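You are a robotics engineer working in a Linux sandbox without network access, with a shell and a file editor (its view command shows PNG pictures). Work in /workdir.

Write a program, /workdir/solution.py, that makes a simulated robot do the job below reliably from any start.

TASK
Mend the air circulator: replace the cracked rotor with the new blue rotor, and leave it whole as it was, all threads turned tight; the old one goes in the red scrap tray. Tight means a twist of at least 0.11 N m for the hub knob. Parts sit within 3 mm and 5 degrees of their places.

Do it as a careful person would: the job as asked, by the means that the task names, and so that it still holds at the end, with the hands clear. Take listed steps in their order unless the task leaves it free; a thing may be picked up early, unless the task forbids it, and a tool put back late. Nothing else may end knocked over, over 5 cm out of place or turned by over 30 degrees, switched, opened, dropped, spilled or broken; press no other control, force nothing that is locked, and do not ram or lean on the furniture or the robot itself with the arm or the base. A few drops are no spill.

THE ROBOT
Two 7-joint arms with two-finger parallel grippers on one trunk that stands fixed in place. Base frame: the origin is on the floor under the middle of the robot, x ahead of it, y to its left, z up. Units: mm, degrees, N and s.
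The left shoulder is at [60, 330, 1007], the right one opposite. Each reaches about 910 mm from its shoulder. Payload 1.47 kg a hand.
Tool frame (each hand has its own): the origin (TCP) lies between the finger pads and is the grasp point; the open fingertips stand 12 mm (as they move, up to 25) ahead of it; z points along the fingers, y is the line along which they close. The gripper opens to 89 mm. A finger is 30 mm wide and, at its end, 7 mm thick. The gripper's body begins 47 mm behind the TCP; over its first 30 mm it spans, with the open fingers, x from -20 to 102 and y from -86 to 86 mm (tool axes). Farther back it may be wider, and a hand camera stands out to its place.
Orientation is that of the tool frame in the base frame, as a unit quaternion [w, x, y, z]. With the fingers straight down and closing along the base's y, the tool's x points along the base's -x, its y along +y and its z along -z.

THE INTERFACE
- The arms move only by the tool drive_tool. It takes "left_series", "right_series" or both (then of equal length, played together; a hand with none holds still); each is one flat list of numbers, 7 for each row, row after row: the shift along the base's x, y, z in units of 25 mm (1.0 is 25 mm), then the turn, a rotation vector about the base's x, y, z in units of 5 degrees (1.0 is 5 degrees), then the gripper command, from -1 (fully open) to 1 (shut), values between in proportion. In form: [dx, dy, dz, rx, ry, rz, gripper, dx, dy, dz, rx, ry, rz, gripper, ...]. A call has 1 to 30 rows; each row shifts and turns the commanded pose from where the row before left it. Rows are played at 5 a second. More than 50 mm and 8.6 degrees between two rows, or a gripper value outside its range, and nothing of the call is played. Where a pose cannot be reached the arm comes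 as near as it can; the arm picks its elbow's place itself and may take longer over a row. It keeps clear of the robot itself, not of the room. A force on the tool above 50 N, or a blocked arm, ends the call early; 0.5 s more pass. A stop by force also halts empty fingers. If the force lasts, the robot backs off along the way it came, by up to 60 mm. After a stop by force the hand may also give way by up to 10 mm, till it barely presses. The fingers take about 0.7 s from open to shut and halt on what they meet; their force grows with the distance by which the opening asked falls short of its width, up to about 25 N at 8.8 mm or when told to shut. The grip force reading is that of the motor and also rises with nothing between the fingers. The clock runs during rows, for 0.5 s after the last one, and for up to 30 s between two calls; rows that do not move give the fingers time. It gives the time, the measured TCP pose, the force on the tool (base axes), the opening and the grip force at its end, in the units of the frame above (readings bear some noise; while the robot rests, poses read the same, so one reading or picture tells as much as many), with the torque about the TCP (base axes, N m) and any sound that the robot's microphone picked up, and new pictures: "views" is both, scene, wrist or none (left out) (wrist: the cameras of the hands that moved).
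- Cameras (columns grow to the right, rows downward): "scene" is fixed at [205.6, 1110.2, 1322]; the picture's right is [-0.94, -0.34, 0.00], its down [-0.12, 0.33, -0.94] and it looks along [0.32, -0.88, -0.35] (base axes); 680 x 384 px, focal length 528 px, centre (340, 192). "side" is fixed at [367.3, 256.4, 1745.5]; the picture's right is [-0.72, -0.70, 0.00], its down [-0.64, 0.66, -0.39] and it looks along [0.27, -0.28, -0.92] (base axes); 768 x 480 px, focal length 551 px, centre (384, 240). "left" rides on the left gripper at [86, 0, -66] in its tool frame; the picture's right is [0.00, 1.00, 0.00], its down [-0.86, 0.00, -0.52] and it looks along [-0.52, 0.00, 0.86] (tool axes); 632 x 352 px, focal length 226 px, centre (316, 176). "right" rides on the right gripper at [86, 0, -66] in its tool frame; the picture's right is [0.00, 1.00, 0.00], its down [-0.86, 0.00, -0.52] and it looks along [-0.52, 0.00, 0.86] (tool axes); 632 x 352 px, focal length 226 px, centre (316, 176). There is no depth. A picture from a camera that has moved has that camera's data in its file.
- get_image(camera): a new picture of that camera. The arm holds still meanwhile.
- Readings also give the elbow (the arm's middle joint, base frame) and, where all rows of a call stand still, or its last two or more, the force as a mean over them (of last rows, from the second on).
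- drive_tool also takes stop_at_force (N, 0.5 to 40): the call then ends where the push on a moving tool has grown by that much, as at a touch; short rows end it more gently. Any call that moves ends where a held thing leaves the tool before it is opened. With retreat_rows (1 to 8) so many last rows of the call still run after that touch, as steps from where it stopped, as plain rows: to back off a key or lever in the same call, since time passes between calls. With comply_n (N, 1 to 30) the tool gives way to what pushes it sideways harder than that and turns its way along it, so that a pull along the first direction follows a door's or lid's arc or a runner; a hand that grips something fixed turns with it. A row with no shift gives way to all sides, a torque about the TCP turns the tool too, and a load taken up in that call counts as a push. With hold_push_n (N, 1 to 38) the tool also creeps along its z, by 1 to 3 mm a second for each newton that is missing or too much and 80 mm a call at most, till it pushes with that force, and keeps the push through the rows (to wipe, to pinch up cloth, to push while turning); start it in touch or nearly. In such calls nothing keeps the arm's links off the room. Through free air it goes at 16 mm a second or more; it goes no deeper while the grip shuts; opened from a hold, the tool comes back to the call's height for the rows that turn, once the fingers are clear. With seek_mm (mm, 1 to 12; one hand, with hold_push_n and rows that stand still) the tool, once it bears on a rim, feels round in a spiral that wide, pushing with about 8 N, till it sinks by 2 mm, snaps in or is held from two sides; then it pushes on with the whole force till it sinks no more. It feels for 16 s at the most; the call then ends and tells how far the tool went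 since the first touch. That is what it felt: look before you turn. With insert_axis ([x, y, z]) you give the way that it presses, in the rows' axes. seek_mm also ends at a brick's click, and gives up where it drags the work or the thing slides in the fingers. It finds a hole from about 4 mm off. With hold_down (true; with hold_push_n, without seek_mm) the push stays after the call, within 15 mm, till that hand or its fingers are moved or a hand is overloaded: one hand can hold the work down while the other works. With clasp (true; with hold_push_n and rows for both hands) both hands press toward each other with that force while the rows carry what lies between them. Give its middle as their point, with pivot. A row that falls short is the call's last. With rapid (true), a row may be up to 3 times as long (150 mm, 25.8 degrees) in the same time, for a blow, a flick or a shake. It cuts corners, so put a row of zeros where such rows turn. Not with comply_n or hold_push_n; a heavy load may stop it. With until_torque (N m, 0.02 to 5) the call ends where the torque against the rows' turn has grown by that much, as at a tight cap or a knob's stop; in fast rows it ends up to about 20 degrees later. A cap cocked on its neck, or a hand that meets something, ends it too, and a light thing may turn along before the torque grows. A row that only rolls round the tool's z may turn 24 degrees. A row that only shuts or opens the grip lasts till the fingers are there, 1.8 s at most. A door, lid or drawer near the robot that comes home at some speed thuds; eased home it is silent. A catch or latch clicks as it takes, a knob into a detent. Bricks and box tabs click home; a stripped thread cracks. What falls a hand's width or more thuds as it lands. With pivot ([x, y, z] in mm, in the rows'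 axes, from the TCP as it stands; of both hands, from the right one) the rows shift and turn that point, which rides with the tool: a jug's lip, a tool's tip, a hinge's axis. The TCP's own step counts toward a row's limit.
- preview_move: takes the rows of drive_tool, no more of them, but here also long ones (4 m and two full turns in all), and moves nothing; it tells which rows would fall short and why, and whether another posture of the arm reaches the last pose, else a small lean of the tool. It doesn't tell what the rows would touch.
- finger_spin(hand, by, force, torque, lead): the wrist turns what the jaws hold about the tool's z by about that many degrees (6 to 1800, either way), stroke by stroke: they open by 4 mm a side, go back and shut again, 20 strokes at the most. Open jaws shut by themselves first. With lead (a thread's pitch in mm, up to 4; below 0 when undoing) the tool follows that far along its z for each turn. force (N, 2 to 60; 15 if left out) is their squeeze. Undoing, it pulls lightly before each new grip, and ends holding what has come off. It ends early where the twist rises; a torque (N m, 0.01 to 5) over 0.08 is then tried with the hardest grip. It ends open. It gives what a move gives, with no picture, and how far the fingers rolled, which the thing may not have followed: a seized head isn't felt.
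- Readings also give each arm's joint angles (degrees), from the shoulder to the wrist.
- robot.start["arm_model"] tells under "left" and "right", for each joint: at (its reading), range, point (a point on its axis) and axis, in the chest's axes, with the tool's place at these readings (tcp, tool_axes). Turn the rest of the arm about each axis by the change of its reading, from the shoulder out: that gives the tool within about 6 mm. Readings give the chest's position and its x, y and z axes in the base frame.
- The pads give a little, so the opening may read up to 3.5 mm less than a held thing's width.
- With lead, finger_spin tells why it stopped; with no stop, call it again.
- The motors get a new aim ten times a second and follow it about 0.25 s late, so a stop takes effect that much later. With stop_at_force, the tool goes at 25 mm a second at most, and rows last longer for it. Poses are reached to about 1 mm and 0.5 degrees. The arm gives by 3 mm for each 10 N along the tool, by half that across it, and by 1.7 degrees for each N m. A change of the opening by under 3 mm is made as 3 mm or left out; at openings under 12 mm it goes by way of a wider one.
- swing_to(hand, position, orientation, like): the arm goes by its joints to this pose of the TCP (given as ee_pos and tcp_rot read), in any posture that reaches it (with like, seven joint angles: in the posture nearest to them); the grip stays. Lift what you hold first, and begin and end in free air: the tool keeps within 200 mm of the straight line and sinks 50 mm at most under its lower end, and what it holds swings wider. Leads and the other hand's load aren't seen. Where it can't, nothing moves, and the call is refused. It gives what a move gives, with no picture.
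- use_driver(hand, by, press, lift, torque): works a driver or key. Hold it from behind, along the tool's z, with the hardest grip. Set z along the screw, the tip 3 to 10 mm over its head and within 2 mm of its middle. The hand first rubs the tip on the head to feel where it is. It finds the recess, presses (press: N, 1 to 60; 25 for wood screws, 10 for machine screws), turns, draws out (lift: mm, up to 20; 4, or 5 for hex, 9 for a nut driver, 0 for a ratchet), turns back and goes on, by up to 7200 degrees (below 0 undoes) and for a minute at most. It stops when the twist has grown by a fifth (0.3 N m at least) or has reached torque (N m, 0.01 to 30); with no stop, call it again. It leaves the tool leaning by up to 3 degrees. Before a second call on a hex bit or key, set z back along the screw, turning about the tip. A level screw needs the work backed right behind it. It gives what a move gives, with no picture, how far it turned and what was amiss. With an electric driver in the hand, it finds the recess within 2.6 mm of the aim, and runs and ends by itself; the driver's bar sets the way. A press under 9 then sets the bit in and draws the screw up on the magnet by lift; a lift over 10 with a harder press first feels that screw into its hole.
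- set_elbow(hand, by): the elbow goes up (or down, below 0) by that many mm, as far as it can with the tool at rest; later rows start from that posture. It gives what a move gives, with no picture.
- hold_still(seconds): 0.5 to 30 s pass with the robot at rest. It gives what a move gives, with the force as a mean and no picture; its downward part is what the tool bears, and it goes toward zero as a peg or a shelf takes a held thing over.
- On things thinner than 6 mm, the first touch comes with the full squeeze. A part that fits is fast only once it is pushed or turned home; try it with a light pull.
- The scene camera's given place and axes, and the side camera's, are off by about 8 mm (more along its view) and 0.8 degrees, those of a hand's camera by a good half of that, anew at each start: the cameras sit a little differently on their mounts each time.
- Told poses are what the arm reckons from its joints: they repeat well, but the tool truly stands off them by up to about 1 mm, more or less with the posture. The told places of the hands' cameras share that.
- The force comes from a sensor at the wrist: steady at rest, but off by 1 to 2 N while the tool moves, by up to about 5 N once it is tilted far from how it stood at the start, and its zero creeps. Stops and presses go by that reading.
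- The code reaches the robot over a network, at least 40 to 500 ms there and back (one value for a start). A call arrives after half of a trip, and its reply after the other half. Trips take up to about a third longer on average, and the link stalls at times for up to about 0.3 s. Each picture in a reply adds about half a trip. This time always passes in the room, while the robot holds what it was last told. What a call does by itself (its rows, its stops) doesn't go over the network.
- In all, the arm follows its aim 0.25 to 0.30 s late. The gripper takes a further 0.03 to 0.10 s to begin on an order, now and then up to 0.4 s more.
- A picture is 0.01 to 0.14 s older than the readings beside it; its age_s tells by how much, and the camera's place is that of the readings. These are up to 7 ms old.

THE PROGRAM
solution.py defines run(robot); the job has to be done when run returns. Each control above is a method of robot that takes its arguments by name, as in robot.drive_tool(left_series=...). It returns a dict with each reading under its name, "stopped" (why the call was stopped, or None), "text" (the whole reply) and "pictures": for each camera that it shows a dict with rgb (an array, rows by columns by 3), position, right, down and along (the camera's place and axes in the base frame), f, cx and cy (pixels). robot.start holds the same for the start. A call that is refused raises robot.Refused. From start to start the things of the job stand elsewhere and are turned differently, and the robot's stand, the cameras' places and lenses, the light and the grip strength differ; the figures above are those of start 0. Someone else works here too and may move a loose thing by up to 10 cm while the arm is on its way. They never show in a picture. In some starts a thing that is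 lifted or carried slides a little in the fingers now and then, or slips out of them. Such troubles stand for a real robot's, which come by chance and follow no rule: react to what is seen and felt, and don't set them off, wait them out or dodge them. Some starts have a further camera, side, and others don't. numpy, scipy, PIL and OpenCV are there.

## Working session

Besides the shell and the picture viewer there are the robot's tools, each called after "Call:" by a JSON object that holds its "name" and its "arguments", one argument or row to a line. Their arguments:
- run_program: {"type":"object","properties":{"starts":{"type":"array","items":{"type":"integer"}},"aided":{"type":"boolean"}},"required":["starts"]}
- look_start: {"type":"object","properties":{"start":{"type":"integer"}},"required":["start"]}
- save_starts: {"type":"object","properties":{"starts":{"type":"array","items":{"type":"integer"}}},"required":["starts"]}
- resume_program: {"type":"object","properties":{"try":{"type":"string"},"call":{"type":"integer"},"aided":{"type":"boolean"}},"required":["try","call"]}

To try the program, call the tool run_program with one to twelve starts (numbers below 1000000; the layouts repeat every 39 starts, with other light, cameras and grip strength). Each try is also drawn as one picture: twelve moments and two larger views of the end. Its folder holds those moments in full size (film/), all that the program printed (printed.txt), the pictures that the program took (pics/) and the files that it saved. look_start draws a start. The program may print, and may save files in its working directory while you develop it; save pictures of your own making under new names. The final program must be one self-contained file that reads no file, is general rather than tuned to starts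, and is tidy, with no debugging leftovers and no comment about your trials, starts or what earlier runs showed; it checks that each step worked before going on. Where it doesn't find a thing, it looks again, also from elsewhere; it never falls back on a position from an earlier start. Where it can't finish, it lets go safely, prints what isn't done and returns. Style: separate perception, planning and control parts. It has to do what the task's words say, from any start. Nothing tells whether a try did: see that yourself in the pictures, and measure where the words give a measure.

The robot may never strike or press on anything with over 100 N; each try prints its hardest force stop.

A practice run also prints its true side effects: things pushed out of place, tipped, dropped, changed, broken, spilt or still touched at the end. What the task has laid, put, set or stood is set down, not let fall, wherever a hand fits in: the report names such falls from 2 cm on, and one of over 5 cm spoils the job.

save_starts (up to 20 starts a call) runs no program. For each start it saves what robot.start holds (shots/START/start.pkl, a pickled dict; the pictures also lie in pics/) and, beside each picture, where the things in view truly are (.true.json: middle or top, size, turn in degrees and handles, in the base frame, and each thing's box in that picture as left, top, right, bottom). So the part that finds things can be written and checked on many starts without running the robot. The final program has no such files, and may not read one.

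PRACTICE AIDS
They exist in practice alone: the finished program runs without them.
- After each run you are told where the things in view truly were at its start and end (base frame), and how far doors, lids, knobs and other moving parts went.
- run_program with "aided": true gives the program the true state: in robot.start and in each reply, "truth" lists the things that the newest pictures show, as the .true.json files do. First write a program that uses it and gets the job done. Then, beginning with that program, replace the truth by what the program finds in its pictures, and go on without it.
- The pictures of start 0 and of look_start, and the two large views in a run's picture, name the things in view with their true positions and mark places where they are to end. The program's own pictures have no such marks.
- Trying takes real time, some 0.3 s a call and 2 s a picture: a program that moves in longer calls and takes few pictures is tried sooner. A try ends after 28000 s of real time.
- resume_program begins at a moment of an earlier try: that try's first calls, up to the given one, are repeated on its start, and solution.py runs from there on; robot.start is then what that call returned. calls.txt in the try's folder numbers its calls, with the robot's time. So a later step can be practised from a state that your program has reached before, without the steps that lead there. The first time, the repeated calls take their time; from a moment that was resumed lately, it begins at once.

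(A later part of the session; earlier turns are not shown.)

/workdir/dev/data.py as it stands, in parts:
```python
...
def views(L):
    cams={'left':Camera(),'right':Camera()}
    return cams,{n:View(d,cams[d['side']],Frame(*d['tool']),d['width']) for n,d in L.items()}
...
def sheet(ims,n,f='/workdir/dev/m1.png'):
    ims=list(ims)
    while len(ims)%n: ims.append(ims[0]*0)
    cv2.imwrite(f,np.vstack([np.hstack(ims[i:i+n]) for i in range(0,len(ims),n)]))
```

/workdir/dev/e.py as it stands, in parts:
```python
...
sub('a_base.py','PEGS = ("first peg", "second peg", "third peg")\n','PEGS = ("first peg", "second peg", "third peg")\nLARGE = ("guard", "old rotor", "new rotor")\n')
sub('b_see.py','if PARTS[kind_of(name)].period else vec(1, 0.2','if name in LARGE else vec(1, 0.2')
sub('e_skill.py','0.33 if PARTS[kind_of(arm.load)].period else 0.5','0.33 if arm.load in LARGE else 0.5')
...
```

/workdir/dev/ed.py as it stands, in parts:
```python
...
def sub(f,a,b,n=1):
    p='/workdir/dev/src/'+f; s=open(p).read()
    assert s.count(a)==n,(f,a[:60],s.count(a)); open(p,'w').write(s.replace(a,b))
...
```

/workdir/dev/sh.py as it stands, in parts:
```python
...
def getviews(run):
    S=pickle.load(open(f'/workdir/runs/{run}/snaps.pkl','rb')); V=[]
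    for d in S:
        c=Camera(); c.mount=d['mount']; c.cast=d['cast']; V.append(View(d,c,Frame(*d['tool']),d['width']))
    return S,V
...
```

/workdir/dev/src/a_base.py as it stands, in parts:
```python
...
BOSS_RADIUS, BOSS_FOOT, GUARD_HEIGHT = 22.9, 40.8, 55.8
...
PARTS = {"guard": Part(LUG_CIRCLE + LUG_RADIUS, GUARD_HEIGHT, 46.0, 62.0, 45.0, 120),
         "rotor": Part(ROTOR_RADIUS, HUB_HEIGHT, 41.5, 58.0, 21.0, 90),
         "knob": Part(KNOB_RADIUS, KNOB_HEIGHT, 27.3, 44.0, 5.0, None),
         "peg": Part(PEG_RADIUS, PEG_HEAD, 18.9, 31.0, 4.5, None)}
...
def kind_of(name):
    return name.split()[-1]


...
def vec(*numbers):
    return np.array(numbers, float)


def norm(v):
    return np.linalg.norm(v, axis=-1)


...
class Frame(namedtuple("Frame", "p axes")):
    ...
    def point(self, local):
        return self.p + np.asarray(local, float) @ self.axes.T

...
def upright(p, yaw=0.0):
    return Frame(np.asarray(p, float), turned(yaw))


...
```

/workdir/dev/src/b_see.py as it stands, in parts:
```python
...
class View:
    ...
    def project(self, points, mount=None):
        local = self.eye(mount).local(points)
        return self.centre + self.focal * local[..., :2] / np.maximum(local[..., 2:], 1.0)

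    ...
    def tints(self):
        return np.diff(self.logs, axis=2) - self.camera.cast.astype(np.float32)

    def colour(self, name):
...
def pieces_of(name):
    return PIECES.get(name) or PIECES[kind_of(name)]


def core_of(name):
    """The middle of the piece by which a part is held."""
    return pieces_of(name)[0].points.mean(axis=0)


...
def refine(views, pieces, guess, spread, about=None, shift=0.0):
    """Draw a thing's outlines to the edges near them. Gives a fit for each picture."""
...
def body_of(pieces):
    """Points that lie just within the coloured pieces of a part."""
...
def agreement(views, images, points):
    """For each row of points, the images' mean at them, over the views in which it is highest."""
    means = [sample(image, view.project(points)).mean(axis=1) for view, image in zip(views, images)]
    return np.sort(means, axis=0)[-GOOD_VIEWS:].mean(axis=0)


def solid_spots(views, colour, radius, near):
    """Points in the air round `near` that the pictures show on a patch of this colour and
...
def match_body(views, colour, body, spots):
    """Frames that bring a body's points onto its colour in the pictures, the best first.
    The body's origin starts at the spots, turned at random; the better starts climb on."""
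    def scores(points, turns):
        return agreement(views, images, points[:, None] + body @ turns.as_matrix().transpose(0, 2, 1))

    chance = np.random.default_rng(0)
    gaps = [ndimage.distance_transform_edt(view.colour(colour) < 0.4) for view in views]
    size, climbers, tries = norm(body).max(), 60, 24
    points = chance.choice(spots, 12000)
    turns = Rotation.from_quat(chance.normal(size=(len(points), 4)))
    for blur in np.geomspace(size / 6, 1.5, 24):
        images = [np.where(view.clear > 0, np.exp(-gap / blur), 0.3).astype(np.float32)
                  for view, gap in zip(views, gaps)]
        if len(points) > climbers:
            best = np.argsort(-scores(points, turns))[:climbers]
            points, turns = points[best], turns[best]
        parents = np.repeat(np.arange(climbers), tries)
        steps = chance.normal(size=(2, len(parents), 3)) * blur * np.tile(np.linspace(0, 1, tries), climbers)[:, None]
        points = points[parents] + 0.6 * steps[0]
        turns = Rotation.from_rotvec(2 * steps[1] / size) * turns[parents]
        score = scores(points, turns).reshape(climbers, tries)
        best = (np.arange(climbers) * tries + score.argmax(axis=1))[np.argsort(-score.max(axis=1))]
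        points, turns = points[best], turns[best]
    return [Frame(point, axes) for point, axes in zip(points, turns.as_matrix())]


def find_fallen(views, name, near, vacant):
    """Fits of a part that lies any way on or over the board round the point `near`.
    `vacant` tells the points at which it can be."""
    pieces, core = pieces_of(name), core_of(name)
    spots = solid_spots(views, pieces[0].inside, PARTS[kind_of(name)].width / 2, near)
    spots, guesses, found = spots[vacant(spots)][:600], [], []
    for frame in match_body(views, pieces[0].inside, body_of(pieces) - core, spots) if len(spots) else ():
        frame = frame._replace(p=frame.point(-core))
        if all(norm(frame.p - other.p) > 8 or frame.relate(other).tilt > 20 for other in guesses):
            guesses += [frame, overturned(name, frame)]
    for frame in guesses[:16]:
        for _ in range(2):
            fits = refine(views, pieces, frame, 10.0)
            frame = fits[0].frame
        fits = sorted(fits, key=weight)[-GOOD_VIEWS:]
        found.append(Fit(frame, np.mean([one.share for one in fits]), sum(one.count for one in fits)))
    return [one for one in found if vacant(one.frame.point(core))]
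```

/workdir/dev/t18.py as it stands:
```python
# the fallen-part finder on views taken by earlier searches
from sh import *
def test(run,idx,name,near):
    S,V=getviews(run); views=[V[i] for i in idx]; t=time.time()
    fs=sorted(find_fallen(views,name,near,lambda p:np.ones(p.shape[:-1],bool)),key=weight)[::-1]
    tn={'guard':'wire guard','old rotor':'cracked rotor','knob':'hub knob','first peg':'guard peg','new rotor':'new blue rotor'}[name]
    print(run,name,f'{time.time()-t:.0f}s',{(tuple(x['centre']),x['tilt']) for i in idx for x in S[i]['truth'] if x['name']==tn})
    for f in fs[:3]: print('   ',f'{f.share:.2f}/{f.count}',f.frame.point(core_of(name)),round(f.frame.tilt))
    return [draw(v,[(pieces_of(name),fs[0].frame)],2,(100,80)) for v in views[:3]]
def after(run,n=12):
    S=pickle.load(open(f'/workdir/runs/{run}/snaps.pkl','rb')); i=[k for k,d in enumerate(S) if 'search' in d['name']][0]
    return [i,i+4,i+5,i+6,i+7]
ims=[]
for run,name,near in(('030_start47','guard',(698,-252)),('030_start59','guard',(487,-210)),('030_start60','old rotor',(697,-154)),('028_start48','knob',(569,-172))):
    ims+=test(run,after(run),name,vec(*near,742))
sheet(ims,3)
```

```bash
cd /workdir; cat dev/src/f_job.py; cat dev/dbg.py dev/inj.py
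```

```text
# ======================================================================================
# The job
# ======================================================================================

TRIES = 8
TIGHT = 0.24     # N m for the hub knob: about twice the least that counts as tight
PEG_PUSH = 20.0  # N that snap a peg home


def raised(seat, by):
    return seat._replace(p=seat.p + by * UP)


class Job:
    """The steps of the repair. Each goes on from wherever a trouble has left things."""

    def __init__(self, robot):
        self.hands = Hands(robot)
        self.lead = None   # the side of the arm that works at the circulator
        self.kept = {}     # the spots that are kept free for old rotor and guard

    @property
    def bench(self):
        return self.hands.bench

    def steps(self):
        return [("find the things", self.find_things),
                ("take out the pegs", self.take_out_pegs),
                ("take off the guard", self.take_off_guard),
                ("unscrew the knob", self.unscrew_knob),
                ("take off the old rotor", self.take_off_rotor),
                ("fit the new rotor", self.fit_rotor),
                ("screw the knob tight", self.screw_knob),
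                ("fit the guard", self.fit_guard),
                ("press the pegs home", self.fit_pegs),
                ("put the old rotor in the scrap tray", self.scrap_rotor)]

    def attempt(self, title, step):
        """Try a step till it works. After every second failure a load is put down, so that
        it is taken and seen afresh."""
        for failures in range(TRIES):
            try:
                if failures and self.lead:
                    self.hands.recover()
                    if failures % 2 == 0:
                        self.stow_loads()
                if self.lead:
                    self.restore_order()
                step()
                return True
            except Trouble as trouble:
                print(f"{title}: {trouble}")
        return False

    def restore_order(self):
        """Find what has gone astray, and put down properly what lies awry. A part may need
        several moves for that."""
        bench, hands = self.bench, self.hands
        for name in sorted(bench.astray):
            hands.search(name)
        for name in sorted(bench.awry) * 3:
            if name not in bench.awry:
                continue
            self.stow_loads()
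            room, frame = bench.room(name), bench.frames()[name]
            costs = {side: way_to_rescue(side, room, name, frame).cost + (side != self.lead) for side in SHOULDERS}
            side = min(costs, key=costs.get)
            if costs[side] == np.inf and name == "old rotor" and bench.in_tray(name):
                bench.awry.remove(name)
            else:
                hands.pick_up(name, side, way_to_rescue)
                self.stow_loads()
        if bench.awry:
            raise Trouble(f"the {min(bench.awry)} still lies awry")

    def finish(self):
        """Put down what the hands still hold, and take them clear of the work."""
        for step in (self.hands.recover, self.stow_loads, self.park) if self.lead else ():
            for _ in range(3):
                try:
                    step()
                    break
                except Trouble as trouble:
                    print(f"clear the hands: {trouble}")

    def park(self):
        for arm in self.hands.arms.values():
            self.hands.park(arm)

    # ---------------------------------------------------------------- where parts wait

    def find_things(self):
        self.lead = self.hands.survey()

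    def keep_spots(self):
        """Keep room for the large parts before the small ones are put down."""
        bench = self.bench
        if self.way_to_tray().cost > 0.7:
            self.kept["old rotor"] = plan_spot(bench.room(), "old rotor", bench.fan, SHOULDERS)
        self.kept["guard"] = self.spot_for("guard", [[self.lead]])

    def rooms(self, name):
        """The room for a part that is to wait: first with the kept spots left free."""
        kept = [(other, spot) for other, spot in self.kept.items()
                if spot and other != name and other in self.bench.fitted]
        return [self.bench.room(name, kept[first:]) for first in range(len(kept) + 1)]

    def spot_for(self, name, choices, movers=None):
        """A spot to which one of the `movers` can bring a part, and from which all the arms
        of one of the `choices` can take it; or None."""
        arm = self.hands.carrier(name)
        frame = arm.frame.carry(arm.held) if arm else self.bench.frames()[name]
        free = self.bench.room(name)

        def getting_there(spot):
            if arm:
                return way_to_put(arm.side, free, name, arm.held, spot, 360 if name == "guard" else None).cost
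            return plan_carry(free, name, frame, spot, movers, all_pitches(name)).cost if movers else 0.0

        spots = (plan_spot(room, name, self.bench.on_board(frame), sides, pitches_for(name), getting_there)
                 for sides in choices for room in self.rooms(name))
        return next(filter(None, spots), None)

    def set_aside(self, name, choices, movers):
        spot = self.spot_for(name, choices, movers)
        if not spot:
            raise Trouble(f"there is no room for the {name}")
        self.hands.set_down(self.take_for(name, spot, movers, all_pitches(name)), spot)

    def lay_aside(self, arm):
        beds = (plan_bed(room, arm.load, arm.held, arm.pose.p, self.lead) for room in self.rooms(arm.load))
        bed = next(filter(None, beds), None)
        if not bed:
            raise Trouble(f"there is no room to lay the {arm.load}")
        self.hands.lay_down(arm, bed)

    def stow_loads(self):
        """Stand on the board what the hands hold, or lay it there if it cannot stand."""
        for arm in self.hands.arms.values():
            if not arm.load:
                continue
            if arm.load in PEGS or not -40 < holding(arm.held, upright(ORIGIN)).pitch < 60:
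                self.lay_aside(arm)
            else:
                takers = SHOULDERS if arm.load == "old rotor" else [self.lead]
                self.set_aside(arm.load, [takers, [arm.side]], [arm.side])

    def take_for(self, name, target, sides, pitches=PITCHES):
        """The arm that holds a part, after taking it up so that it can go to `target`."""
        arm = self.hands.carrier(name)
        if arm:
            return arm
        carry = plan_carry(self.bench.room(name), name, self.bench.frames()[name], target, sides, pitches)
        if not carry.side:
            raise Trouble(f"no arm can bring the {name} to its place")
        return self.hands.take(name, carry.side, carry.pitch)

    def fetch(self, name, target, sides):
        """Like take_for; a part that these arms cannot get is handed over on the board."""
        pitches = pitches_for(name)
        if not self.hands.carrier(name):
            carry = plan_carry(self.bench.room(name), name, self.bench.frames()[name], target, sides, pitches)
            if carry.cost > DETOUR:
                takers = [min(sides, key=lambda side: norm(target.p - SHOULDERS[side]))]
                self.set_aside(name, [takers], SHOULDERS)
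        return self.take_for(name, target, sides, pitches)

    def way_to_tray(self):
        """How the old rotor goes from where it is into the tray, with nothing over it."""
        frames = self.bench.frames()
        room = Room(self.bench.board, [(name, frame) for name, frame in frames.items()
                                       if name != "old rotor" and name not in self.bench.fitted])
        return plan_carry(room, "old rotor", frames["old rotor"], self.bench.tray_floor(), SHOULDERS)

    # ---------------------------------------------------------------- taking apart

    def take_costs(self, peg):
        """What it costs to take a peg, for each grip there is to choose from. A peg that
        lies, or is in the hand already, leaves no choice."""
        if self.hands.carrier(peg):
            return vec(0)
        room, frame = self.bench.room(peg), self.bench.frames()[peg]
        if frame.tilt > 45:
            return vec(way_to_raise(self.lead, room, peg, frame).cost)
        return peg_costs(self.lead, room, peg, frame)

    def put_costs(self, peg, seat):
        """What it costs to put a peg into a seat, for the same grips."""
        room, arm, frame = self.bench.room(peg), self.hands.carrier(peg), self.bench.frames().get(peg)
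        if not arm and frame.tilt < 45:
            return peg_costs(self.lead, room, peg, seat)
        held = arm.held if arm else raising_grip(peg, frame).frame.relate(frame)
        return vec(way_to_put(self.lead, room, peg, held, seat, None).cost)

    def take_peg(self, peg, costs):
        """The arm that holds a peg, after taking it up with the pitch that costs least."""
        return self.hands.carrier(peg) or self.hands.take(peg, self.lead, PEG_PITCHES[costs.argmin()])

    def take_out_pegs(self):
        """Each to the socket that suits it; where none does, flat onto the board."""
        bench, hands = self.bench, self.hands
        if not self.kept:
            self.keep_spots()
        while pegs := [peg for peg in PEGS if peg not in bench.loose]:
            pegs = [peg for peg in pegs if hands.carrier(peg)] or pegs
            sockets = bench.empty(bench.sockets())
            sources = [self.take_costs(peg) for peg in pegs]
            targets = [self.put_costs(pegs[0], socket) for socket in sockets]
            pairs = match_pegs(sources, targets)
            if pairs:
                source, target = pairs[0]
                arm = self.take_peg(pegs[source], sources[source] + targets[target])
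                hands.stand_in_socket(arm, sockets[target])
            else:
                self.lay_aside(self.take_peg(pegs[0], sources[0] + abs(PEG_PITCHES + 30) / 30))

    def take_off_guard(self):
        if "guard" not in self.bench.loose:
            self.set_aside("guard", [[self.lead]], [self.lead])

    def grip_knob(self):
        arm, bench = self.hands.use(self.lead), self.bench
        self.hands.grasp(arm, "knob", way_to_grip(arm.side, bench.room("knob"), "knob", bench.frames()["knob"], 0))
        return arm

    def spin_knob(self, arm, by, ending, **options):
        """Turn the knob till the spinning ends in this way. Tells whether it did."""
        bench = self.bench
        for _ in range(4):
            stopped, turn = arm.spin(by, **options)
            if arm.width < PARTS["knob"].width / 2:
                self.hands.lose(arm, "knob")
                raise Slipped("the knob has left the fingers")
            height = bench.fitted["knob"].p[2] - THREAD_PITCH * turn / 360
            bench.fitted["knob"] = upright(np.clip(height, KNOB_SEAT, THREAD_START) * UP)
            if ending in stopped:
                return True
        return False

    def spin_off_knob(self, arm):
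        if not self.spin_knob(arm, -1800, "come off"):
            raise Trouble("the knob does not come off its thread")
        self.hands.lift(arm, "knob")

    def unscrew_knob(self):
        if "knob" in self.bench.fitted:
            self.spin_off_knob(self.grip_knob())
        if "knob" not in self.bench.loose:
            self.set_aside("knob", [[self.lead]], [self.lead])

    def take_off_rotor(self):
        """Straight into the tray where an arm can do that well, else onto the board."""
        name = "old rotor"
        if name in self.bench.loose:
            return
        arm, floor = self.hands.carrier(name), self.bench.tray_floor()
        cost = (way_to_put(arm.side, self.bench.room(), name, arm.held, floor, None).cost if arm
                else self.way_to_tray().cost)
        if cost < 0.7 or cost < np.inf and (arm or not self.spot_for(name, [SHOULDERS], [self.lead])):
            self.hands.set_down(self.take_for(name, floor, SHOULDERS), floor)
        else:
            self.set_aside(name, [SHOULDERS, [self.lead]], [self.lead])

    # ---------------------------------------------------------------- putting together

    def fit_rotor(self):
        bench, hands, name = self.bench, self.hands, "new rotor"
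        if name in bench.fitted:
            return
        seat = SEATS["rotor"]
        arm = self.fetch(name, bench.fan.carry(seat), [self.lead])
        pose = hands.line_up(arm, seat, 90)
        if hands.insert(arm, pose, SHAFT_TOP - ROTOR_SEAT) > 8:
            raise Trouble("the rotor does not go down the shaft")
        hands.let_go(arm, name, upright(seat.p, bench.fan.relate(pose.frame.carry(arm.held)).yaw), fitted=True)
        hands.see(arm.look(), name)

    def start_knob(self):
        """Set the knob on the shaft and turn it, lightly pressed, till its thread has taken."""
        start = upright(THREAD_START * UP)
        arm = self.fetch("knob", self.bench.fan.carry(start), [self.lead])
        if self.hands.insert(arm, self.hands.line_up(arm, start, None), SHAFT_TOP - THREAD_START) > 5:
            raise Trouble("the knob does not go onto the shaft")
        arm.press(4, arm.pose._replace(heading=arm.pose.heading - 110), rest=2, comply_n=2)
        if not arm.tug():
            raise Trouble("the knob does not take its thread")
        arm.load, self.bench.fitted["knob"] = None, start
        return arm

    def screw_knob(self):
        bench = self.bench
        arm = self.grip_knob() if "knob" in bench.fitted else self.start_knob()
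        tight = self.spin_knob(arm, 1800, "rose to the torque", torque=TIGHT)
        if not tight or bench.fitted["knob"].p[2] > KNOB_SEAT + 2.5:
            self.spin_off_knob(arm)
            self.stow_loads()
            raise Trouble("the knob does not run down its thread")
        bench.fitted["knob"] = SEATS["knob"]
        arm.open(PARTS["knob"].opening)

    def fit_guard(self):
        bench, hands, seat = self.bench, self.hands, SEATS["guard"]
        if "guard" in bench.fitted:
            return
        if not hands.carrier("guard"):
            hands.see(next(hands.lookouts(bench.fan.carry(seat).p, 200)), "motor")
        arm = self.fetch("guard", bench.fan.carry(seat), [self.lead])
        if hands.insert(arm, hands.line_up(arm, seat, 360), 4.6) > 2:
            raise Trouble("the guard does not sit down on the motor")
        hands.let_go(arm, "guard", seat, fitted=True)
        hands.see(arm.look(), "guard")

    def fit_pegs(self):
        """Each into the lug that it came from. Detours go first: they need empty lugs."""
        bench, hands = self.bench, self.hands
        while pegs := [peg for peg in PEGS if peg not in bench.fitted or peg in bench.slack]:
            pegs = list(filter(hands.carrier, pegs)) or sorted(bench.slack) or pegs
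            if pegs[0] in bench.slack and norm(bench.fitted[pegs[0]].p - LUG_SEATS[pegs[0]].p) < 2 * PEG_CATCH:
                self.press_peg_again(pegs[0])
                continue
            route = min(map(self.route_for, pegs),
                        key=lambda route: (route.cost == np.inf, route.direct, route.cost))
            if route.cost == np.inf:
                self.lay_anew(route.peg)
            elif route.seat.p[2] < bench.fan.p[2] + PEG_SEAT / 2:
                hands.stand_in_socket(self.take_peg(route.peg, route.grips), route.seat)
            else:
                self.fit_peg(self.take_peg(route.peg, route.grips), bench.fan.relate(route.seat), route.direct)

    def route_for(self, peg):
        """How a peg gets to its lug: directly, or by way of a socket or another lug, where
        it is taken anew with a grip that suits its own lug better."""
        bench, room = self.bench, self.bench.room(peg)
        lug, source = bench.fan.carry(LUG_SEATS[peg]), self.take_costs(peg)
        grips = source + self.put_costs(peg, lug)
        routes = [Route(grips.min(), peg, grips, lug, True)]
        if grips.min() >= DETOUR and source.min() < np.inf:
            final = peg_costs(self.lead, room, peg, lug)
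            for seat in bench.empty(bench.sockets() + bench.lugs()):
                grips = source + self.put_costs(peg, seat)
                onward = peg_costs(self.lead, room, peg, seat) + final
                routes.append(Route(grips.min() + onward.min(), peg, grips, seat, False))
        return min(routes, key=lambda route: route.cost)

    def lay_anew(self, peg):
        """Lay a peg that has no route where the hand can raise it."""
        arm, frame = self.hands.carrier(peg), self.bench.frames().get(peg)
        if not arm:
            if frame.tilt < 45 or self.take_costs(peg).min() < np.inf:
                raise Trouble(f"the {peg} cannot be brought to its lug")
            arm = self.hands.pick_up(peg, self.lead, way_to_rescue)
        self.lay_aside(arm)

    def fit_peg(self, arm, seat, home):
        """Put the held peg into a lug. Unless it snaps home, it is left there slack."""
        peg, hands = arm.load, self.hands
        pose = hands.line_up(arm, seat, None)
        arm.heard = ""
        short = hands.insert(arm, pose, PEG_SHANK - 1, PEG_PUSH if home else LIGHT_PUSH)
        snapped = "snap" in arm.heard
        if not snapped:
            if short > PEG_CATCH + 4:
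                raise Trouble(f"the {peg} does not go into the lug")
            self.bench.slack.add(peg)
        hands.let_go(arm, peg, seat if snapped else raised(seat, PEG_CATCH), fitted=True)

    def press_peg_again(self, peg):
        bench, hands = self.bench, self.hands
        arm, frame = hands.use(self.lead), bench.frames()[peg]
        pitch = PEG_PITCHES[self.take_costs(peg).argmin()]
        hands.grasp(arm, peg, way_to_grip(arm.side, bench.room(peg), peg, frame, pitch))
        arm.heard = ""
        arm.press_home(PEG_PUSH)
        if "snap" not in arm.heard and not arm.tug():
            hands.lift(arm, peg)
            raise Trouble(f"the {peg} does not snap home")
        bench.slack.remove(peg)
        hands.let_go(arm, peg, LUG_SEATS[peg], fitted=True)

    def scrap_rotor(self):
        name, floor = "old rotor", self.bench.tray_floor()
        if not self.bench.in_tray(name):
            self.hands.set_down(self.fetch(name, floor, SHOULDERS), floor)


def run(robot):
    job = Job(robot)
    steps = job.steps()
    while steps and job.attempt(*steps[0]):
        steps.pop(0)
    job.finish()
    print("Not done: " + "; ".join(title for title, _ in steps) if steps else "The circulator is mended.")


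# ---- development logging
import pickle as _pk, sys as _sys, traceback as _tb
_LOG=open('log.txt','w',buffering=1); _SN=[]; _TR={}; _ST={'t':0,'job':None}
def _log(*a): print(f"{_ST['t']:6.1f}",*a,file=_LOG)
def _r(v,n=1): return np.round(np.array(v,float),n).tolist()
def _caller(k=2,n=3):
    f=_sys._getframe(k); o=[]
    while f and len(o)<n:
        if not f.f_code.co_name.startswith(('_','<')): o.append(f.f_code.co_name)
        f=f.f_back
    return '<'.join(o)
def _look(self):
    r=self.robot.get_image(camera=self.side); p=r['pictures'][self.side]; v=View(p,self.camera,self.frame,self.width); v.index=len(_SN)
    d=dict(p); d.update(name=f'{len(_SN)} {_caller()}',tool=tuple(self.frame),width=self.width,truth=r.get('truth',[]),side=self.side,mount=self.camera.mount.copy(),cast=self.camera.cast.copy(),fits=[],t=_ST['t'],load=self.load); _SN.append(d); v.rec=d
    _log('LOOK',d['name']); return v
Arm.look=_look
_NAMES={'guard':('wire guard',None),'motor':('circulator motor',None),'peg':('guard peg',2.5),'knob':('hub knob',11),'new rotor':('new blue rotor',15),'old rotor':('cracked rotor',15)}
_fit=fit
def fit(view,pieces,guess,*a,**k):
    f=_fit(view,pieces,guess,*a,**k)
    key=next((n for n,p in PIECES.items() if pieces[0] is p[0]),'fan'); c=_caller(2,2)
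    view.rec['fits'].append((key,[tuple(p) for p in pieces],tuple(f.frame),tuple(guess),f.share,f.count,c))
    if 'find_' in c and f.share<.3 or key=='socket' and 'find_' in c: return f
    e=''
    tn,h=_NAMES.get(key,(None,None)); fr=f.frame
    if key in('fan','motor'): tn='circulator motor'; mid=fr.point((14,0,65))
    elif key=='guard': mid=fr.point((14,0,28))
    elif tn: mid=fr.point((0,0,h))
    ts=[t for t in view.rec['truth'] if t['name']==tn]
    if ts:
        t=min(ts,key=lambda t:norm(t['centre']-mid)); per={'peg':0,'knob':0,'new rotor':90,'old rotor':90}.get(key,120)
        e=f"err {_r(mid-t['centre'])}"+(f" yaw {wrap(fr.yaw-t['yaw']-90,0,per):.1f}" if per else '')+f" tilt {fr.tilt:.1f}/{t['tilt']}"
    _log('   fit',key,c,f'{f.share:.2f}/{f.count}','moved',_r(f.frame.p-guess.p),round(norm(rotation_vector(f.frame.axes@guess.axes.T)),1),e); return f
_call=Arm.call
def _call2(self,name,**k):
    s=_call(self,name,**k); r=self.reply; _ST['t']=r['time']
    extra=[x[:110] for x in r['text'].split('\n') if not x.startswith(('left_','right_','time','chest','left joints','right joints'))]
    o={n:v for n,v in k.items() if not n.endswith('series') and n not in('hand','like','orientation','position','insert_axis')}
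    po=Pose.nearest(self.frame)
    _log(self.side[0],_caller(2,4),o or '',_r(po.p),_r(po[1:],0),'F',_r(self.reading('contact_force'),0),'w',self.width,[x.replace("the force on the tool changed by as much as was asked","TOUCH").split('; the comm')[0] for x in extra] or '')
    return s
Arm.call=_call2
_att=Job.attempt
def _attempt(self,title,step):
    _log('=====',title); _ST['job']=self
    def st():
        try: step()
        except Trouble as t: _log('!!!!!',t); raise
    return _att(self,title,st)
Job.attempt=_attempt
_cal=calibrate
def calibrate(camera,*a):
    fr,sh=_cal(camera,*a); _log('CAL',_r(camera.mount,2),[_r(f.p) for f in fr],_r(sh,2)); return fr,sh
_run=run
def run(robot):
    try: _run(robot)
    except Exception: print(_tb.format_exc()[-900:])
    finally: _pk.dump(_SN,open('snaps.pkl','wb'))
_ff=find_fallen
def find_fallen(views,name,near,vacant):
    fs=_ff(views,name,near,vacant); key=kind_of(name) if name in PEGS else name; tn,h=_NAMES[key]
    ts={tuple(t['centre']):t for v in views for t in v.rec['truth'] if t['name']==tn}
    b=_ST['job'].bench if _ST['job'] else None
    views[0].rec['fallen']=dict(name=name,near=near,n=len(views),frames={k:tuple(f) for k,f in b.frames().items()} if b else {})
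    for f in sorted(fs,key=weight)[::-1][:2]: _log('   fallen',name,f'{f.share:.2f}/{f.count}','at',_r(f.frame.point((14,0,28) if key=='guard' else (0,0,h))),'tilt',round(f.frame.tilt))
    _log('   truth',[(t['centre'],t['tilt']) for t in ts.values()])
    if fs:
        f=max(fs,key=weight)
        for v in views: v.rec['fits'].append((key+' fallen',[tuple(p) for p in pieces_of(name)],tuple(f.frame),tuple(f.frame),f.share,f.count,'fallen'))
    return fs
_fb=Hands.feel_board
def _fb2(self,arm):
    z=self.bench.board.p[2]; _fb(self,arm); _log('FELT',round(z,2),'->',round(self.bench.board.p[2],2))
Hands.feel_board=_fb2


# ---- fault injection: let things fall on purpose
_I={'rng':None,'left':None,'done':set()}
_lift=Hands.lift
def _lift2(self,arm,name):
    if _I['rng'] is None: _I['rng']=np.random.default_rng(int(norm(np.array(arm.robot.start['right_ee_pos'])+arm.robot.start['left_ee_pos'])*1000)%100000+_SEED)
    r=_I['rng']; k=kind_of(name) if name in PEGS else name
    _I['left']=None
    if k not in _I['done'] and r.random()<_P.get(k,0): _I['left']=int(r.integers(3,36)); _I['kind']=k
    return _lift(self,arm,name)
Hands.lift=_lift2
_call3=Arm.call
def _call4(self,name,**k):
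    key=f'{self.side}_series'
    if self.opening>0: _I['left']=None
    if name=='drive_tool' and _I['left'] is not None and 'hold_push_n' not in k:
        rows=np.array(k[key]).reshape(-1,7)
        if len(rows)<=_I['left']: _I['left']-=len(rows)
        else:
            n=_I['left']; _I['left']=None; _I['done'].add(_I['kind']); rows=rows[:min(n+4,len(rows))].copy(); rows[n:,6]=1-2*(self.width+9)/OPEN
            _log('INJECT',_I['kind'],n)
            _call3(self,name,**{key:rows.ravel().tolist()}); _call3(self,name,**{key:[0,0,0,0,0,0,rows[-1,6]]*3}); _call3(self,name,**{key:[0,0,0,0,0,0,1]*4})
            return 'the held thing left the tool'
    return _call3(self,name,**k)
Arm.call=_call4
_SEED=0; _P={'peg':.3,'guard':.5,'knob':.6,'old rotor':.5,'new rotor':.6}
```

View /workdir/dev/m1.png

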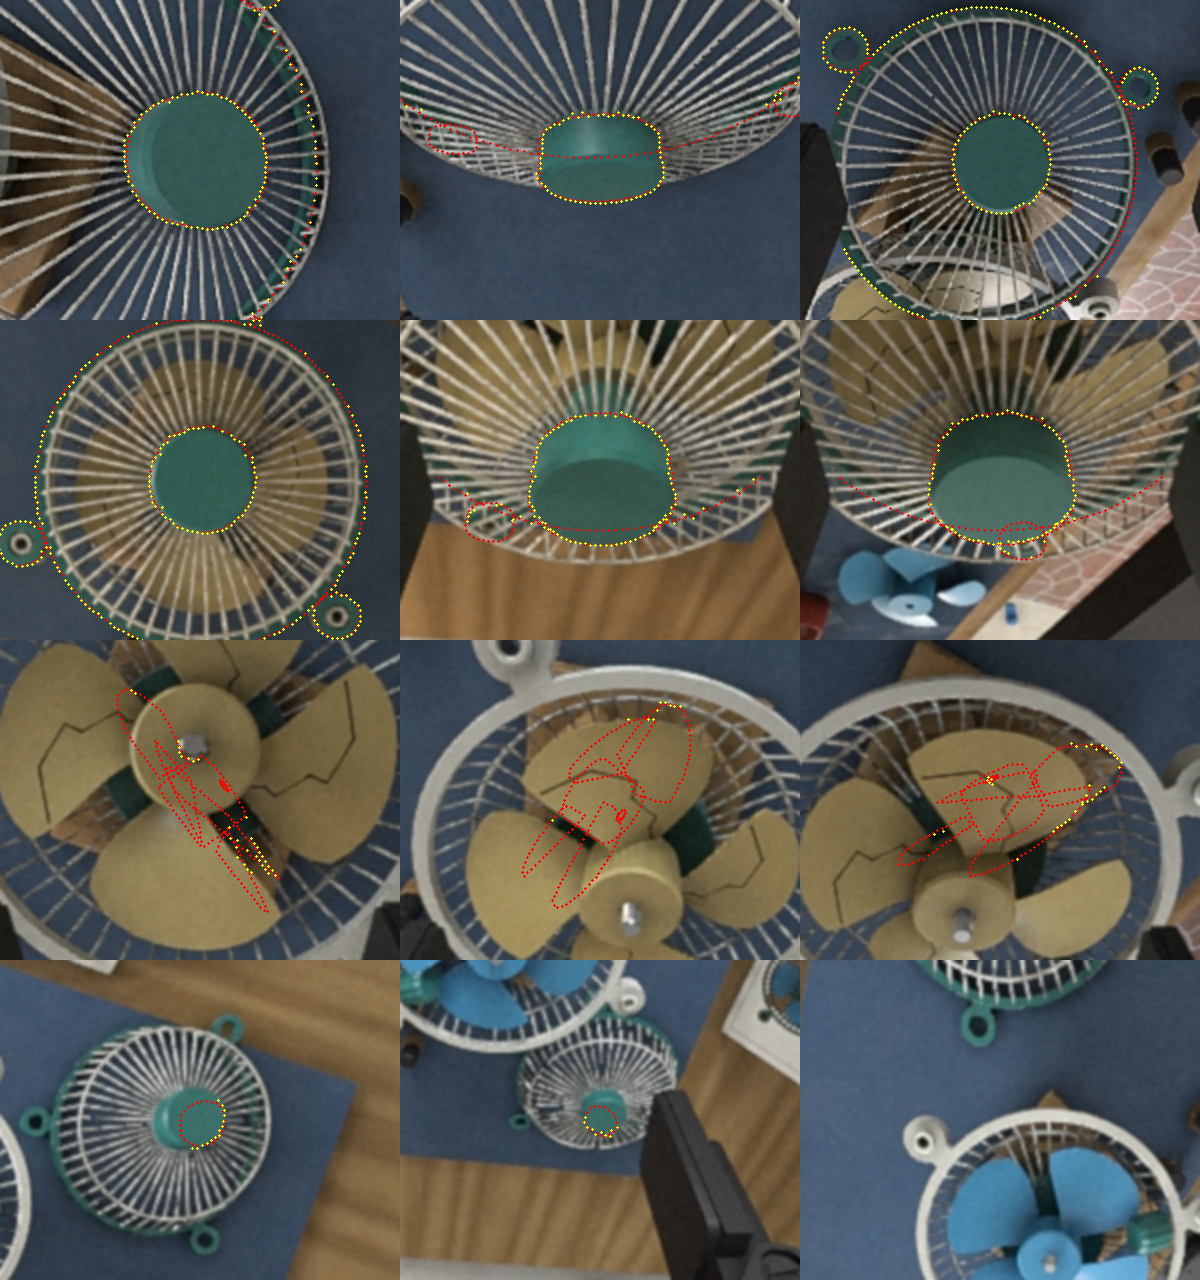

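```bash
cd /workdir/dev; cat sh.py; cat data.py | head -60; cat mock.py
```

```text
# usage: sh.py run idx,idx.. [scale] [full] : draws logged views with their fits
from data import *
def getviews(run):
    S=pickle.load(open(f'/workdir/runs/{run}/snaps.pkl','rb')); V=[]
    for d in S:
        c=Camera(); c.mount=d['mount']; c.cast=d['cast']; V.append(View(d,c,Frame(*d['tool']),d['width']))
    return S,V
if __name__=='__main__':
    ims=[]
    for spec in sys.argv[1].split('+'):
        run,idx=spec.split(':'); S,V=getviews(run)
        for i in eval('['+idx+']'):
            d,v=S[i],V[i]
            items=[([Piece(*p) for p in f[1]],Frame(*f[2])) for f in d['fits'] if f[0]!='board' and not('find_' in f[6] and f[4]<.3)]
            if len(sys.argv)>2 and sys.argv[2]=='full': ims.append(draw(v,items,1,(316,176),c=(316,176),tag=f'{run[-4:]} {i}'))
            else: ims.append(draw(v,items,int(sys.argv[2]) if len(sys.argv)>2 else 3,(80,60),c=(316,215),tag=f'{run[-4:]} {i}'))
    sheet(ims,int(sys.argv[3]) if len(sys.argv)>3 else 3)
import pickle,glob,sys,time
sys.path.insert(0,'/workdir/dev')
exec(''.join(open(f).read() for f in sorted(glob.glob('/workdir/dev/src/[a-z]_*.py'))))
np.set_printoptions(precision=2,suppress=True,linewidth=170)
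S22=[46,47,54,57,61,67,75,79,95,98,118,130]
def load(run): return {d['name']:d for d in pickle.load(open(f'/workdir/runs/{run}/snaps.pkl','rb'))}
def truth(L):
    t={x['name']:x for d in L.values() for x in d['truth']}; sc=t['scrap']; a=sc['yaw']+90
    f=lambda n: upright(vec(*t[n]['centre'][:2],742),t[n]['yaw']+90)
    return dict(fan=f('cracked rotor'),new=f('new blue rotor'),board=upright(vec(*sc['top'][:2],742)-70*bearing(a)-335*bearing(a+90),a),tray=vec(*sc['top'][:2],742))
def views(L):
    cams={'left':Camera(),'right':Camera()}
    return cams,{n:View(d,cams[d['side']],Frame(*d['tool']),d['width']) for n,d in L.items()}
def draw(v,items,S=4,half=(120,80),c=None,tag=''):
    c=v.project(items[0][1].point(items[0][0][0].points.mean(0))) if c is None else c
    x0=int(np.clip(c[0]-half[0],0,632-2*half[0])); y0=int(np.clip(c[1]-half[1],0,352-2*half[1]))
    im=cv2.resize(v.rgb[y0:y0+2*half[1],x0:x0+2*half[0],::-1].astype(np.uint8),None,fx=S,fy=S,interpolation=cv2.INTER_CUBIC)
    px=lambda q:(int((q[0]-x0+.5)*S),int((q[1]-y0+.5)*S))
    for pieces,fr in items:
        for p in pieces:
            for q in outline(v,p,fr)[1]: cv2.circle(im,px(q),0,(0,0,255),2)
        for q in find_edges(v,pieces,fr,2).pixels: cv2.circle(im,px(q),0,(0,255,255),2)
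    cv2.putText(im,tag,(5,22),0,.7,(0,255,255),2)
    return im
def sheet(ims,n,f='/workdir/dev/m1.png'):
    ims=list(ims)
    while len(ims)%n: ims.append(ims[0]*0)
    cv2.imwrite(f,np.vstack([np.hstack(ims[i:i+n]) for i in range(0,len(ims),n)]))
# kinematic stand-in for the robot, to try the planner on every layout
from data import *
import data,builtins
from tp2 import bench
G=data.__dict__
class V:
    def __init__(s,tool): s.tool=tool
    def cover(s,p): pass
G['fit']=lambda view,pieces,guess,*a,**k: Fit(guess,1,100)
ST={}
class FR:
    class Refused(Exception): pass
    start=None
def setup(s,B=None):
    log=[]; 
    def init(self,robot,side):
        self.side=side; self.camera=Camera(); self.camera.calibrated=True; self.load=self.held=self.way=None; self.opening=self._w=OPEN; self.aim=PARKING[side].frame; self.pose=unwound(side,PARKING[side]); self.heard=''; self.reply={'text':''}
    Arm.__init__=init; Arm.frame=property(lambda s:s.aim); Arm.width=property(lambda s:s._w); Arm.look=lambda s:V(s.frame)
    def drive(self,poses=(),opening=None,rest=0,pace=35.,**o):
        if opening is not None:
            self.opening=opening; self._w=opening if opening else PARTS[kind_of(ST['name'])].width
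        f=sys._getframe(1); c=f.f_code.co_name
        if c=='lower' and f.f_back.f_code.co_name!='lift': poses=[poses[-1].raised(8)]
        if c=='insert': poses=[poses[-1].raised(4)]
        if o.get('hold_push_n',0)>10: self.heard='snap'
        for p in poses:
            p=unwound(self.side,p)
            room=J.bench.room()
            for sh in np.linspace(0,1,6)[1:] if norm(p.p-self.pose.p)>60 else [1]:
                q=self.pose.toward(p,sh); e=strain(self.side,q)
                if e==np.inf: log.append(f'!reach[{self.side[0]} {f.f_back.f_code.co_name} {q.p.round()} {q.heading:.0f} {q.pitch:.0f} {np.round(posture(self.side,q))}]'); break
                if c=='move' and f.f_back.f_code.co_name=='travel' and room.gap(q,self._w)<-1: log.append(f'!gap[{f.f_back.f_back.f_code.co_name} {room.gap(q,self._w):.0f}]'); break
            self.pose=p; self.aim=p.frame
        return c in("lower","insert","tug")
    Arm.drive=drive; Arm.adopt=lambda s:None
    def spin(s,by,**o): s.pose=s.pose.raised(-8*np.sign(by)); s.aim=s.pose.frame; return "come off rose to the torque",2160*np.sign(by)
    Arm.spin=spin
    def grasp(self,arm,name,way):
        ST['name']=name
        if way.grip: log.append(f'{name.split()[0][:3]}:{arm.side[0]}{way.grip.pitch:.0f}/{way.cost:.1f}')
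        return _g(self,arm,name,way)
    Hands.grasp=grasp
    def arrive(self,arm,way):
        if way.grip: log.append('>'+{'stand_in_socket':'S','lay_down':'BED','line_up':'F'}.get(sys._getframe(1).f_code.co_name,str(J.bench.board.local(way.grip.p)[:2].round().astype(int)).replace('[ ','[').replace('  ',' ').replace(' ',','))+f'{way.cost:.1f}')
        return _a(self,arm,way)
    Hands.arrive=arrive
    def search(self,name): self.bench.astray.remove(name)
    Hands.search=search
    def survey(self): self.bench=B or bench(s); return 'right'
    Hands.survey=survey
    J=Job(FR); return J,log
_g,_a=Hands.grasp,Hands.arrive
def go(s,B=None,hook=None):
    t=time.time(); J,log=setup(s,B); G['print']=lambda *a:log.append('!!'+a[0]); G['TRIES']=2; ok=True
    for title,step in J.steps():
        if hook: hook(J,title)
        if not J.attempt(title,step): ok=False; break
    return ok,f'{s} '+' '.join(log)+f' {time.time()-t:.0f}s'
if __name__=='__main__':
    from multiprocessing import Pool
    for ok,t in Pool(2).imap(go,eval(sys.argv[1])):
        if len(sys.argv)<3 or not ok or '!' in t or 'BED' in t: builtins.print(t)
```

```bash
cd /workdir/dev; export OMP_NUM_THREADS=1 OPENBLAS_NUM_THREADS=1; cat ed.py; python - <<'E'
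from ed import *
sub('b_see.py','''    gaps = [ndimage.distance_transform_edt(view.colour(colour) < 0.4) for view in views]
''','''    gaps = [ndimage.distance_transform_edt(patch == 0)
            + 0.5 * np.maximum(ndimage.distance_transform_edt(patch) - 3, 0)
            for patch in (view.colour(colour) > 0.4 for view in views)]
''')
E
python t18.py
```

```text
import re
def sub(f,a,b,n=1):
    p='/workdir/dev/src/'+f; s=open(p).read()
    assert s.count(a)==n,(f,a[:60],s.count(a)); open(p,'w').write(s.replace(a,b))
def func(f,name,new):
    """replace def name (top-level or method) by new text"""
    p='/workdir/dev/src/'+f; L=open(p).read().split('\n')
    i=[k for k,l in enumerate(L) if re.match(rf'\s*def {name}\(',l)]; assert len(i)==1,(name,i); i=i[0]
    ind=len(L[i])-len(L[i].lstrip()); j=i+1
    while j<len(L) and (not L[j].strip() or len(L[j])-len(L[j].lstrip())>ind): j+=1
    while not L[j-1].strip(): j-=1
    new=new.strip('\n').split('\n') if new.strip() else []
    if not new:
        while j<len(L) and not L[j].strip(): j+=1
    open(p,'w').write('\n'.join(L[:i]+new+L[j:]))
030_start47 guard 8s {((709.0, -193.0, 821.0), 44)}
    0.63/678 [ 696.88 -202.07  839.35] 44
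    0.63/673 [ 696.88 -202.11  839.33] 44
    0.20/194 [ 704.74 -189.59  818.22] 43
030_start59 guard 9s {((501.0, -209.0, 878.0), 0)}
    0.59/658 [ 487.27 -209.28  897.95] 0
    0.59/635 [ 487.28 -209.27  897.96] 0
    0.28/305 [ 495.88 -208.91  884.15] 13
030_start60 old rotor 9s {((698.0, -154.0, 847.0), 0)}
    0.13/109 [ 675.49 -194.13  778.72] 79
    0.12/102 [ 683.33 -202.55  778.39] 102
    0.12/87 [ 694.68 -201.31  736.19] 79
028_start48 knob 5s {((516.0, -213.0, 842.0), 65)}
    0.33/26 [ 706.97 -364.83  799.11] 54
    0.33/25 [ 697.38 -360.34  791.29] 94
    0.35/23 [ 697.09 -360.39  789.99] 89
```

```bash
cd /workdir/dev; export OMP_NUM_THREADS=1 OPENBLAS_NUM_THREADS=1; cat > t19.py <<'E'
from sh import *
S,V=getviews('030_start60'); i=[k for k,d in enumerate(S) if 'search' in d['name']][0]; views=[V[k] for k in (i,i+4,i+5,i+6,i+7)]
sp=solid_spots(views,'tan',20.7,vec(697,-154,742)); print(len(sp)); print(sp[:600].mean(0),sp[:600].std(0)); print(norm(sp[:600]-[698,-154,847]).min(), np.argmax(norm(sp-[698,-154,847])<8))
ims=[]
for v in views:
    ims.append(np.hstack([v.rgb[...,::-1].astype(np.uint8),cv2.cvtColor((v.colour('tan')*v.clear*255).astype(np.uint8),cv2.COLOR_GRAY2BGR)]))
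sheet(ims[:4],1)
for v in views[:3]:
    t=v.tints(); 
    for nm,p in (('blade',(698+40,-154,845)),('hub',(710,-154,862))):
        q=v.project(vec(*p)).astype(int); print(nm,t[q[1],q[0]])
E
python t19.py
```

```text
16999
[ 688.14 -159.92  822.11] [37.58 36.77 28.26]
39.370039370059054 4118
blade [-0.15 -0.47]
hub [-0.16 -0.45]
blade [-0.16 -0.44]
hub [-0.15 -0.44]
blade [-0.16 -0.45]
hub [-0.13 -0.33]
```

View /workdir/dev/m1.png

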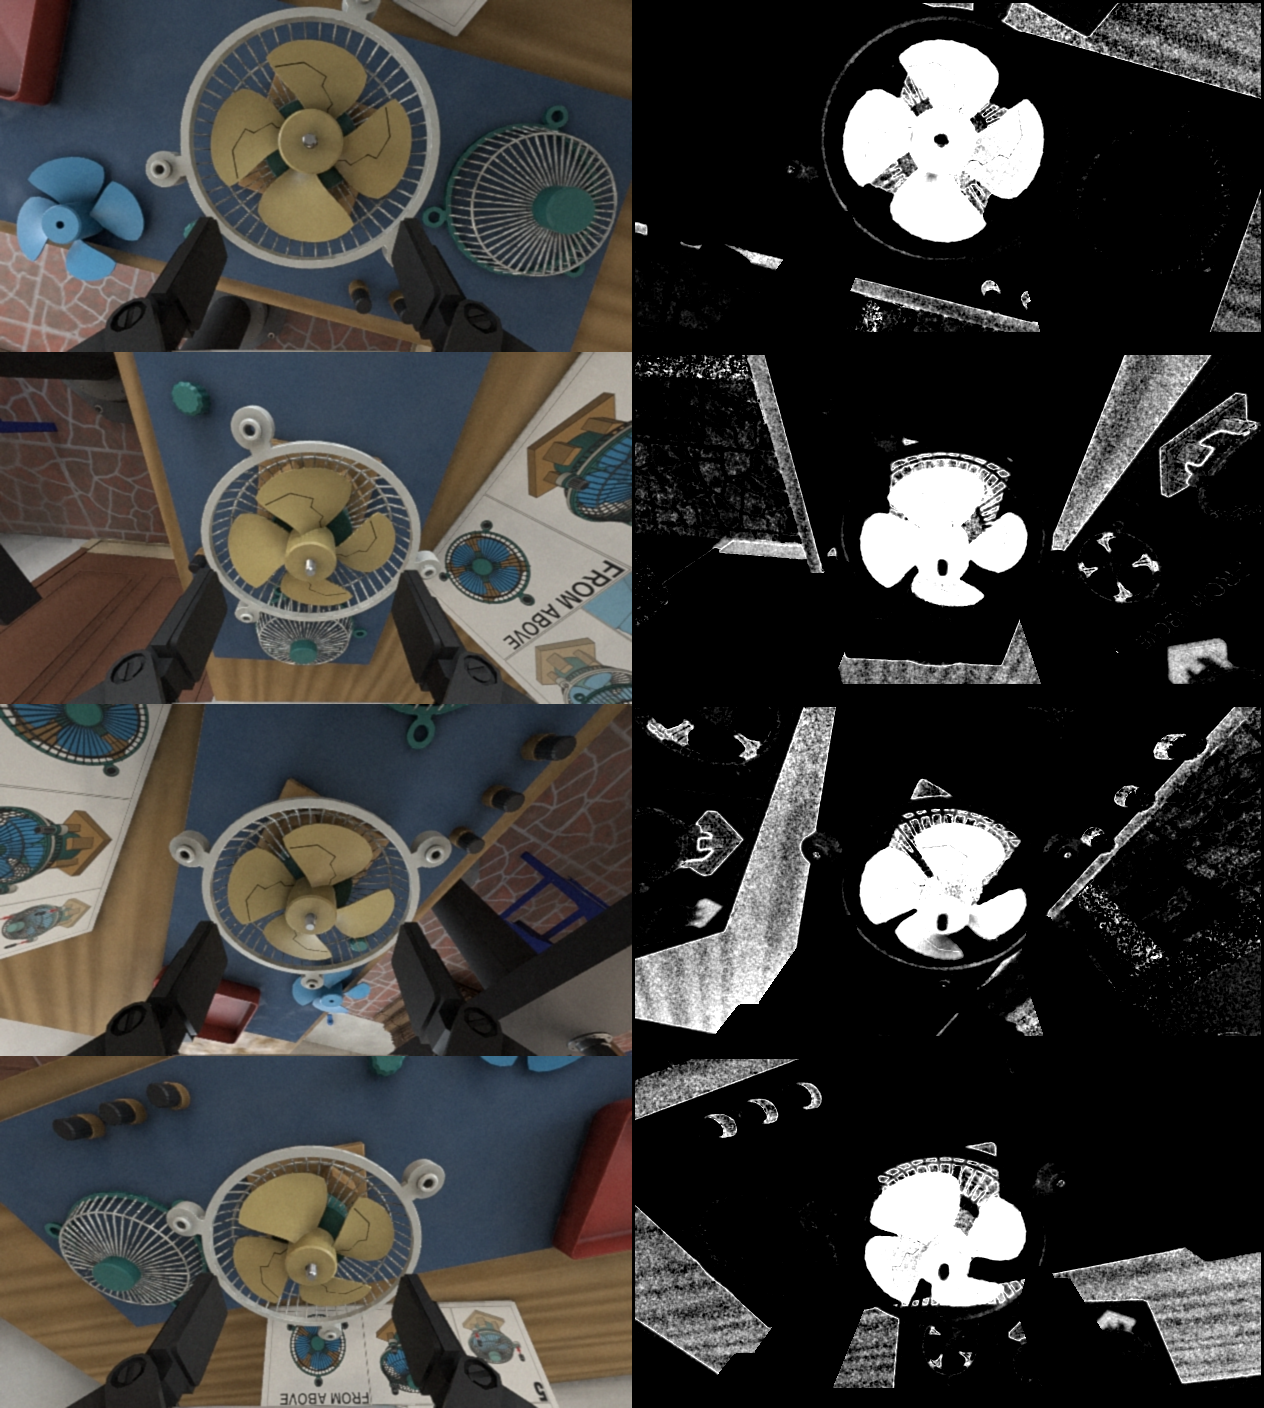

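```bash
cd /workdir/dev; export OMP_NUM_THREADS=1 OPENBLAS_NUM_THREADS=1; python - <<'E'
from ed import *
sub('b_see.py','''    pieces, core = pieces_of(name), core_of(name)
    spots = solid_spots(views, pieces[0].inside, PARTS[kind_of(name)].width / 2, near)
''','''    pieces, core, part = pieces_of(name), core_of(name), PARTS[kind_of(name)]
    spots = solid_spots(views, pieces[0].inside, BOSS_RADIUS if name == "guard" else part.radius, near)
''')
E
sed -i 's/lambda p:np.ones(p.shape\[:-1\],bool)/lambda p:norm(p-vec(705,-363,795))>26/' t18.py; python t18.py
```

```text
030_start47 guard 10s {((709.0, -193.0, 821.0), 44)}
    0.63/678 [ 696.92 -202.06  839.29] 44
    0.63/672 [ 696.88 -202.11  839.33] 44
    0.19/157 [ 695.89 -149.98  801.62] 4
030_start59 guard 8s {((501.0, -209.0, 878.0), 0)}
    0.59/654 [ 487.3  -209.28  897.95] 0
    0.58/648 [ 487.29 -209.27  897.95] 0
    0.37/395 [ 489.21 -209.44  894.8 ] 3
030_start60 old rotor 9s {((698.0, -154.0, 847.0), 0)}
    0.12/86 [ 697.06 -201.41  736.7 ] 82
    0.10/80 [ 694.5  -201.82  743.36] 85
    0.10/75 [ 742.95 -159.48  747.14] 98
028_start48 knob 6s {((516.0, -213.0, 842.0), 65)}
    0.31/21 [ 690.18 -377.24  778.09] 117
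```

```bash
cd /workdir/dev; export OMP_NUM_THREADS=1 OPENBLAS_NUM_THREADS=1; cat > t19.py <<'E'
from sh import *
S,V=getviews('030_start60'); i=[k for k,d in enumerate(S) if 'search' in d['name']][0]; views=[V[k] for k in (i,i+4,i+5,i+6,i+7)]
for rad in (72,55,40):
    sp=solid_spots(views,'tan',rad,vec(697,-154,742)); print(rad,len(sp),sp[:600].mean(0),sp[:600].std(0),norm(sp[:600]-[698,-154,847]).min(), np.argmax(norm(sp-[698,-154,847])<8))
pieces=pieces_of('old rotor'); core=core_of('old rotor'); body=body_of(pieces)-core; print(len(body))
yaw=[t for t in S[i]['truth'] if t['name']=='cracked rotor'][0]['yaw']+90
fr=upright(vec(698,-154,832),yaw)
print([f'{f.share:.2f}/{f.count}' for f in refine(views,pieces,fr,10.)])
gaps = [ndimage.distance_transform_edt(patch == 0)+ 0.5 * np.maximum(ndimage.distance_transform_edt(patch) - 3, 0) for patch in (view.colour('tan') > 0.4 for view in views)]
fs=match_body(views,'tan',body,sp[:600])
for blur in (12,5,1.5):
    images = [np.where(view.clear > 0, np.exp(-gap / blur), 0.3).astype(np.float32) for view, gap in zip(views, gaps)]
    print(blur,agreement(views,images,fr.point(body+core)[None]),[(agreement(views,images,f.point(body)[None])[0].round(2),round(f.tilt)) for f in fs[:3]])
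E
python t19.py
```

```text
72 18104 [ 698.61 -160.07  793.22] [14.54 13.96 27.69] 6.164414002968976 326
55 18075 [ 691.04 -164.37  793.15] [13.52 14.39 27.23] 11.357816691600547 722
40 17744 [ 684.22 -166.62  791.96] [14.41 16.8  26.94] 19.339079605813716 1270
68
['0.57/295', '0.50/207', '0.63/258', '0.50/207', '0.55/224']
12 [0.9] [(np.float32(0.9), 2), (np.float32(0.85), 80), (np.float32(0.88), 80)]
5 [0.8] [(np.float32(0.8), 2), (np.float32(0.73), 80), (np.float32(0.76), 80)]
1.5 [0.62] [(np.float32(0.62), 2), (np.float32(0.54), 80), (np.float32(0.54), 80)]
```

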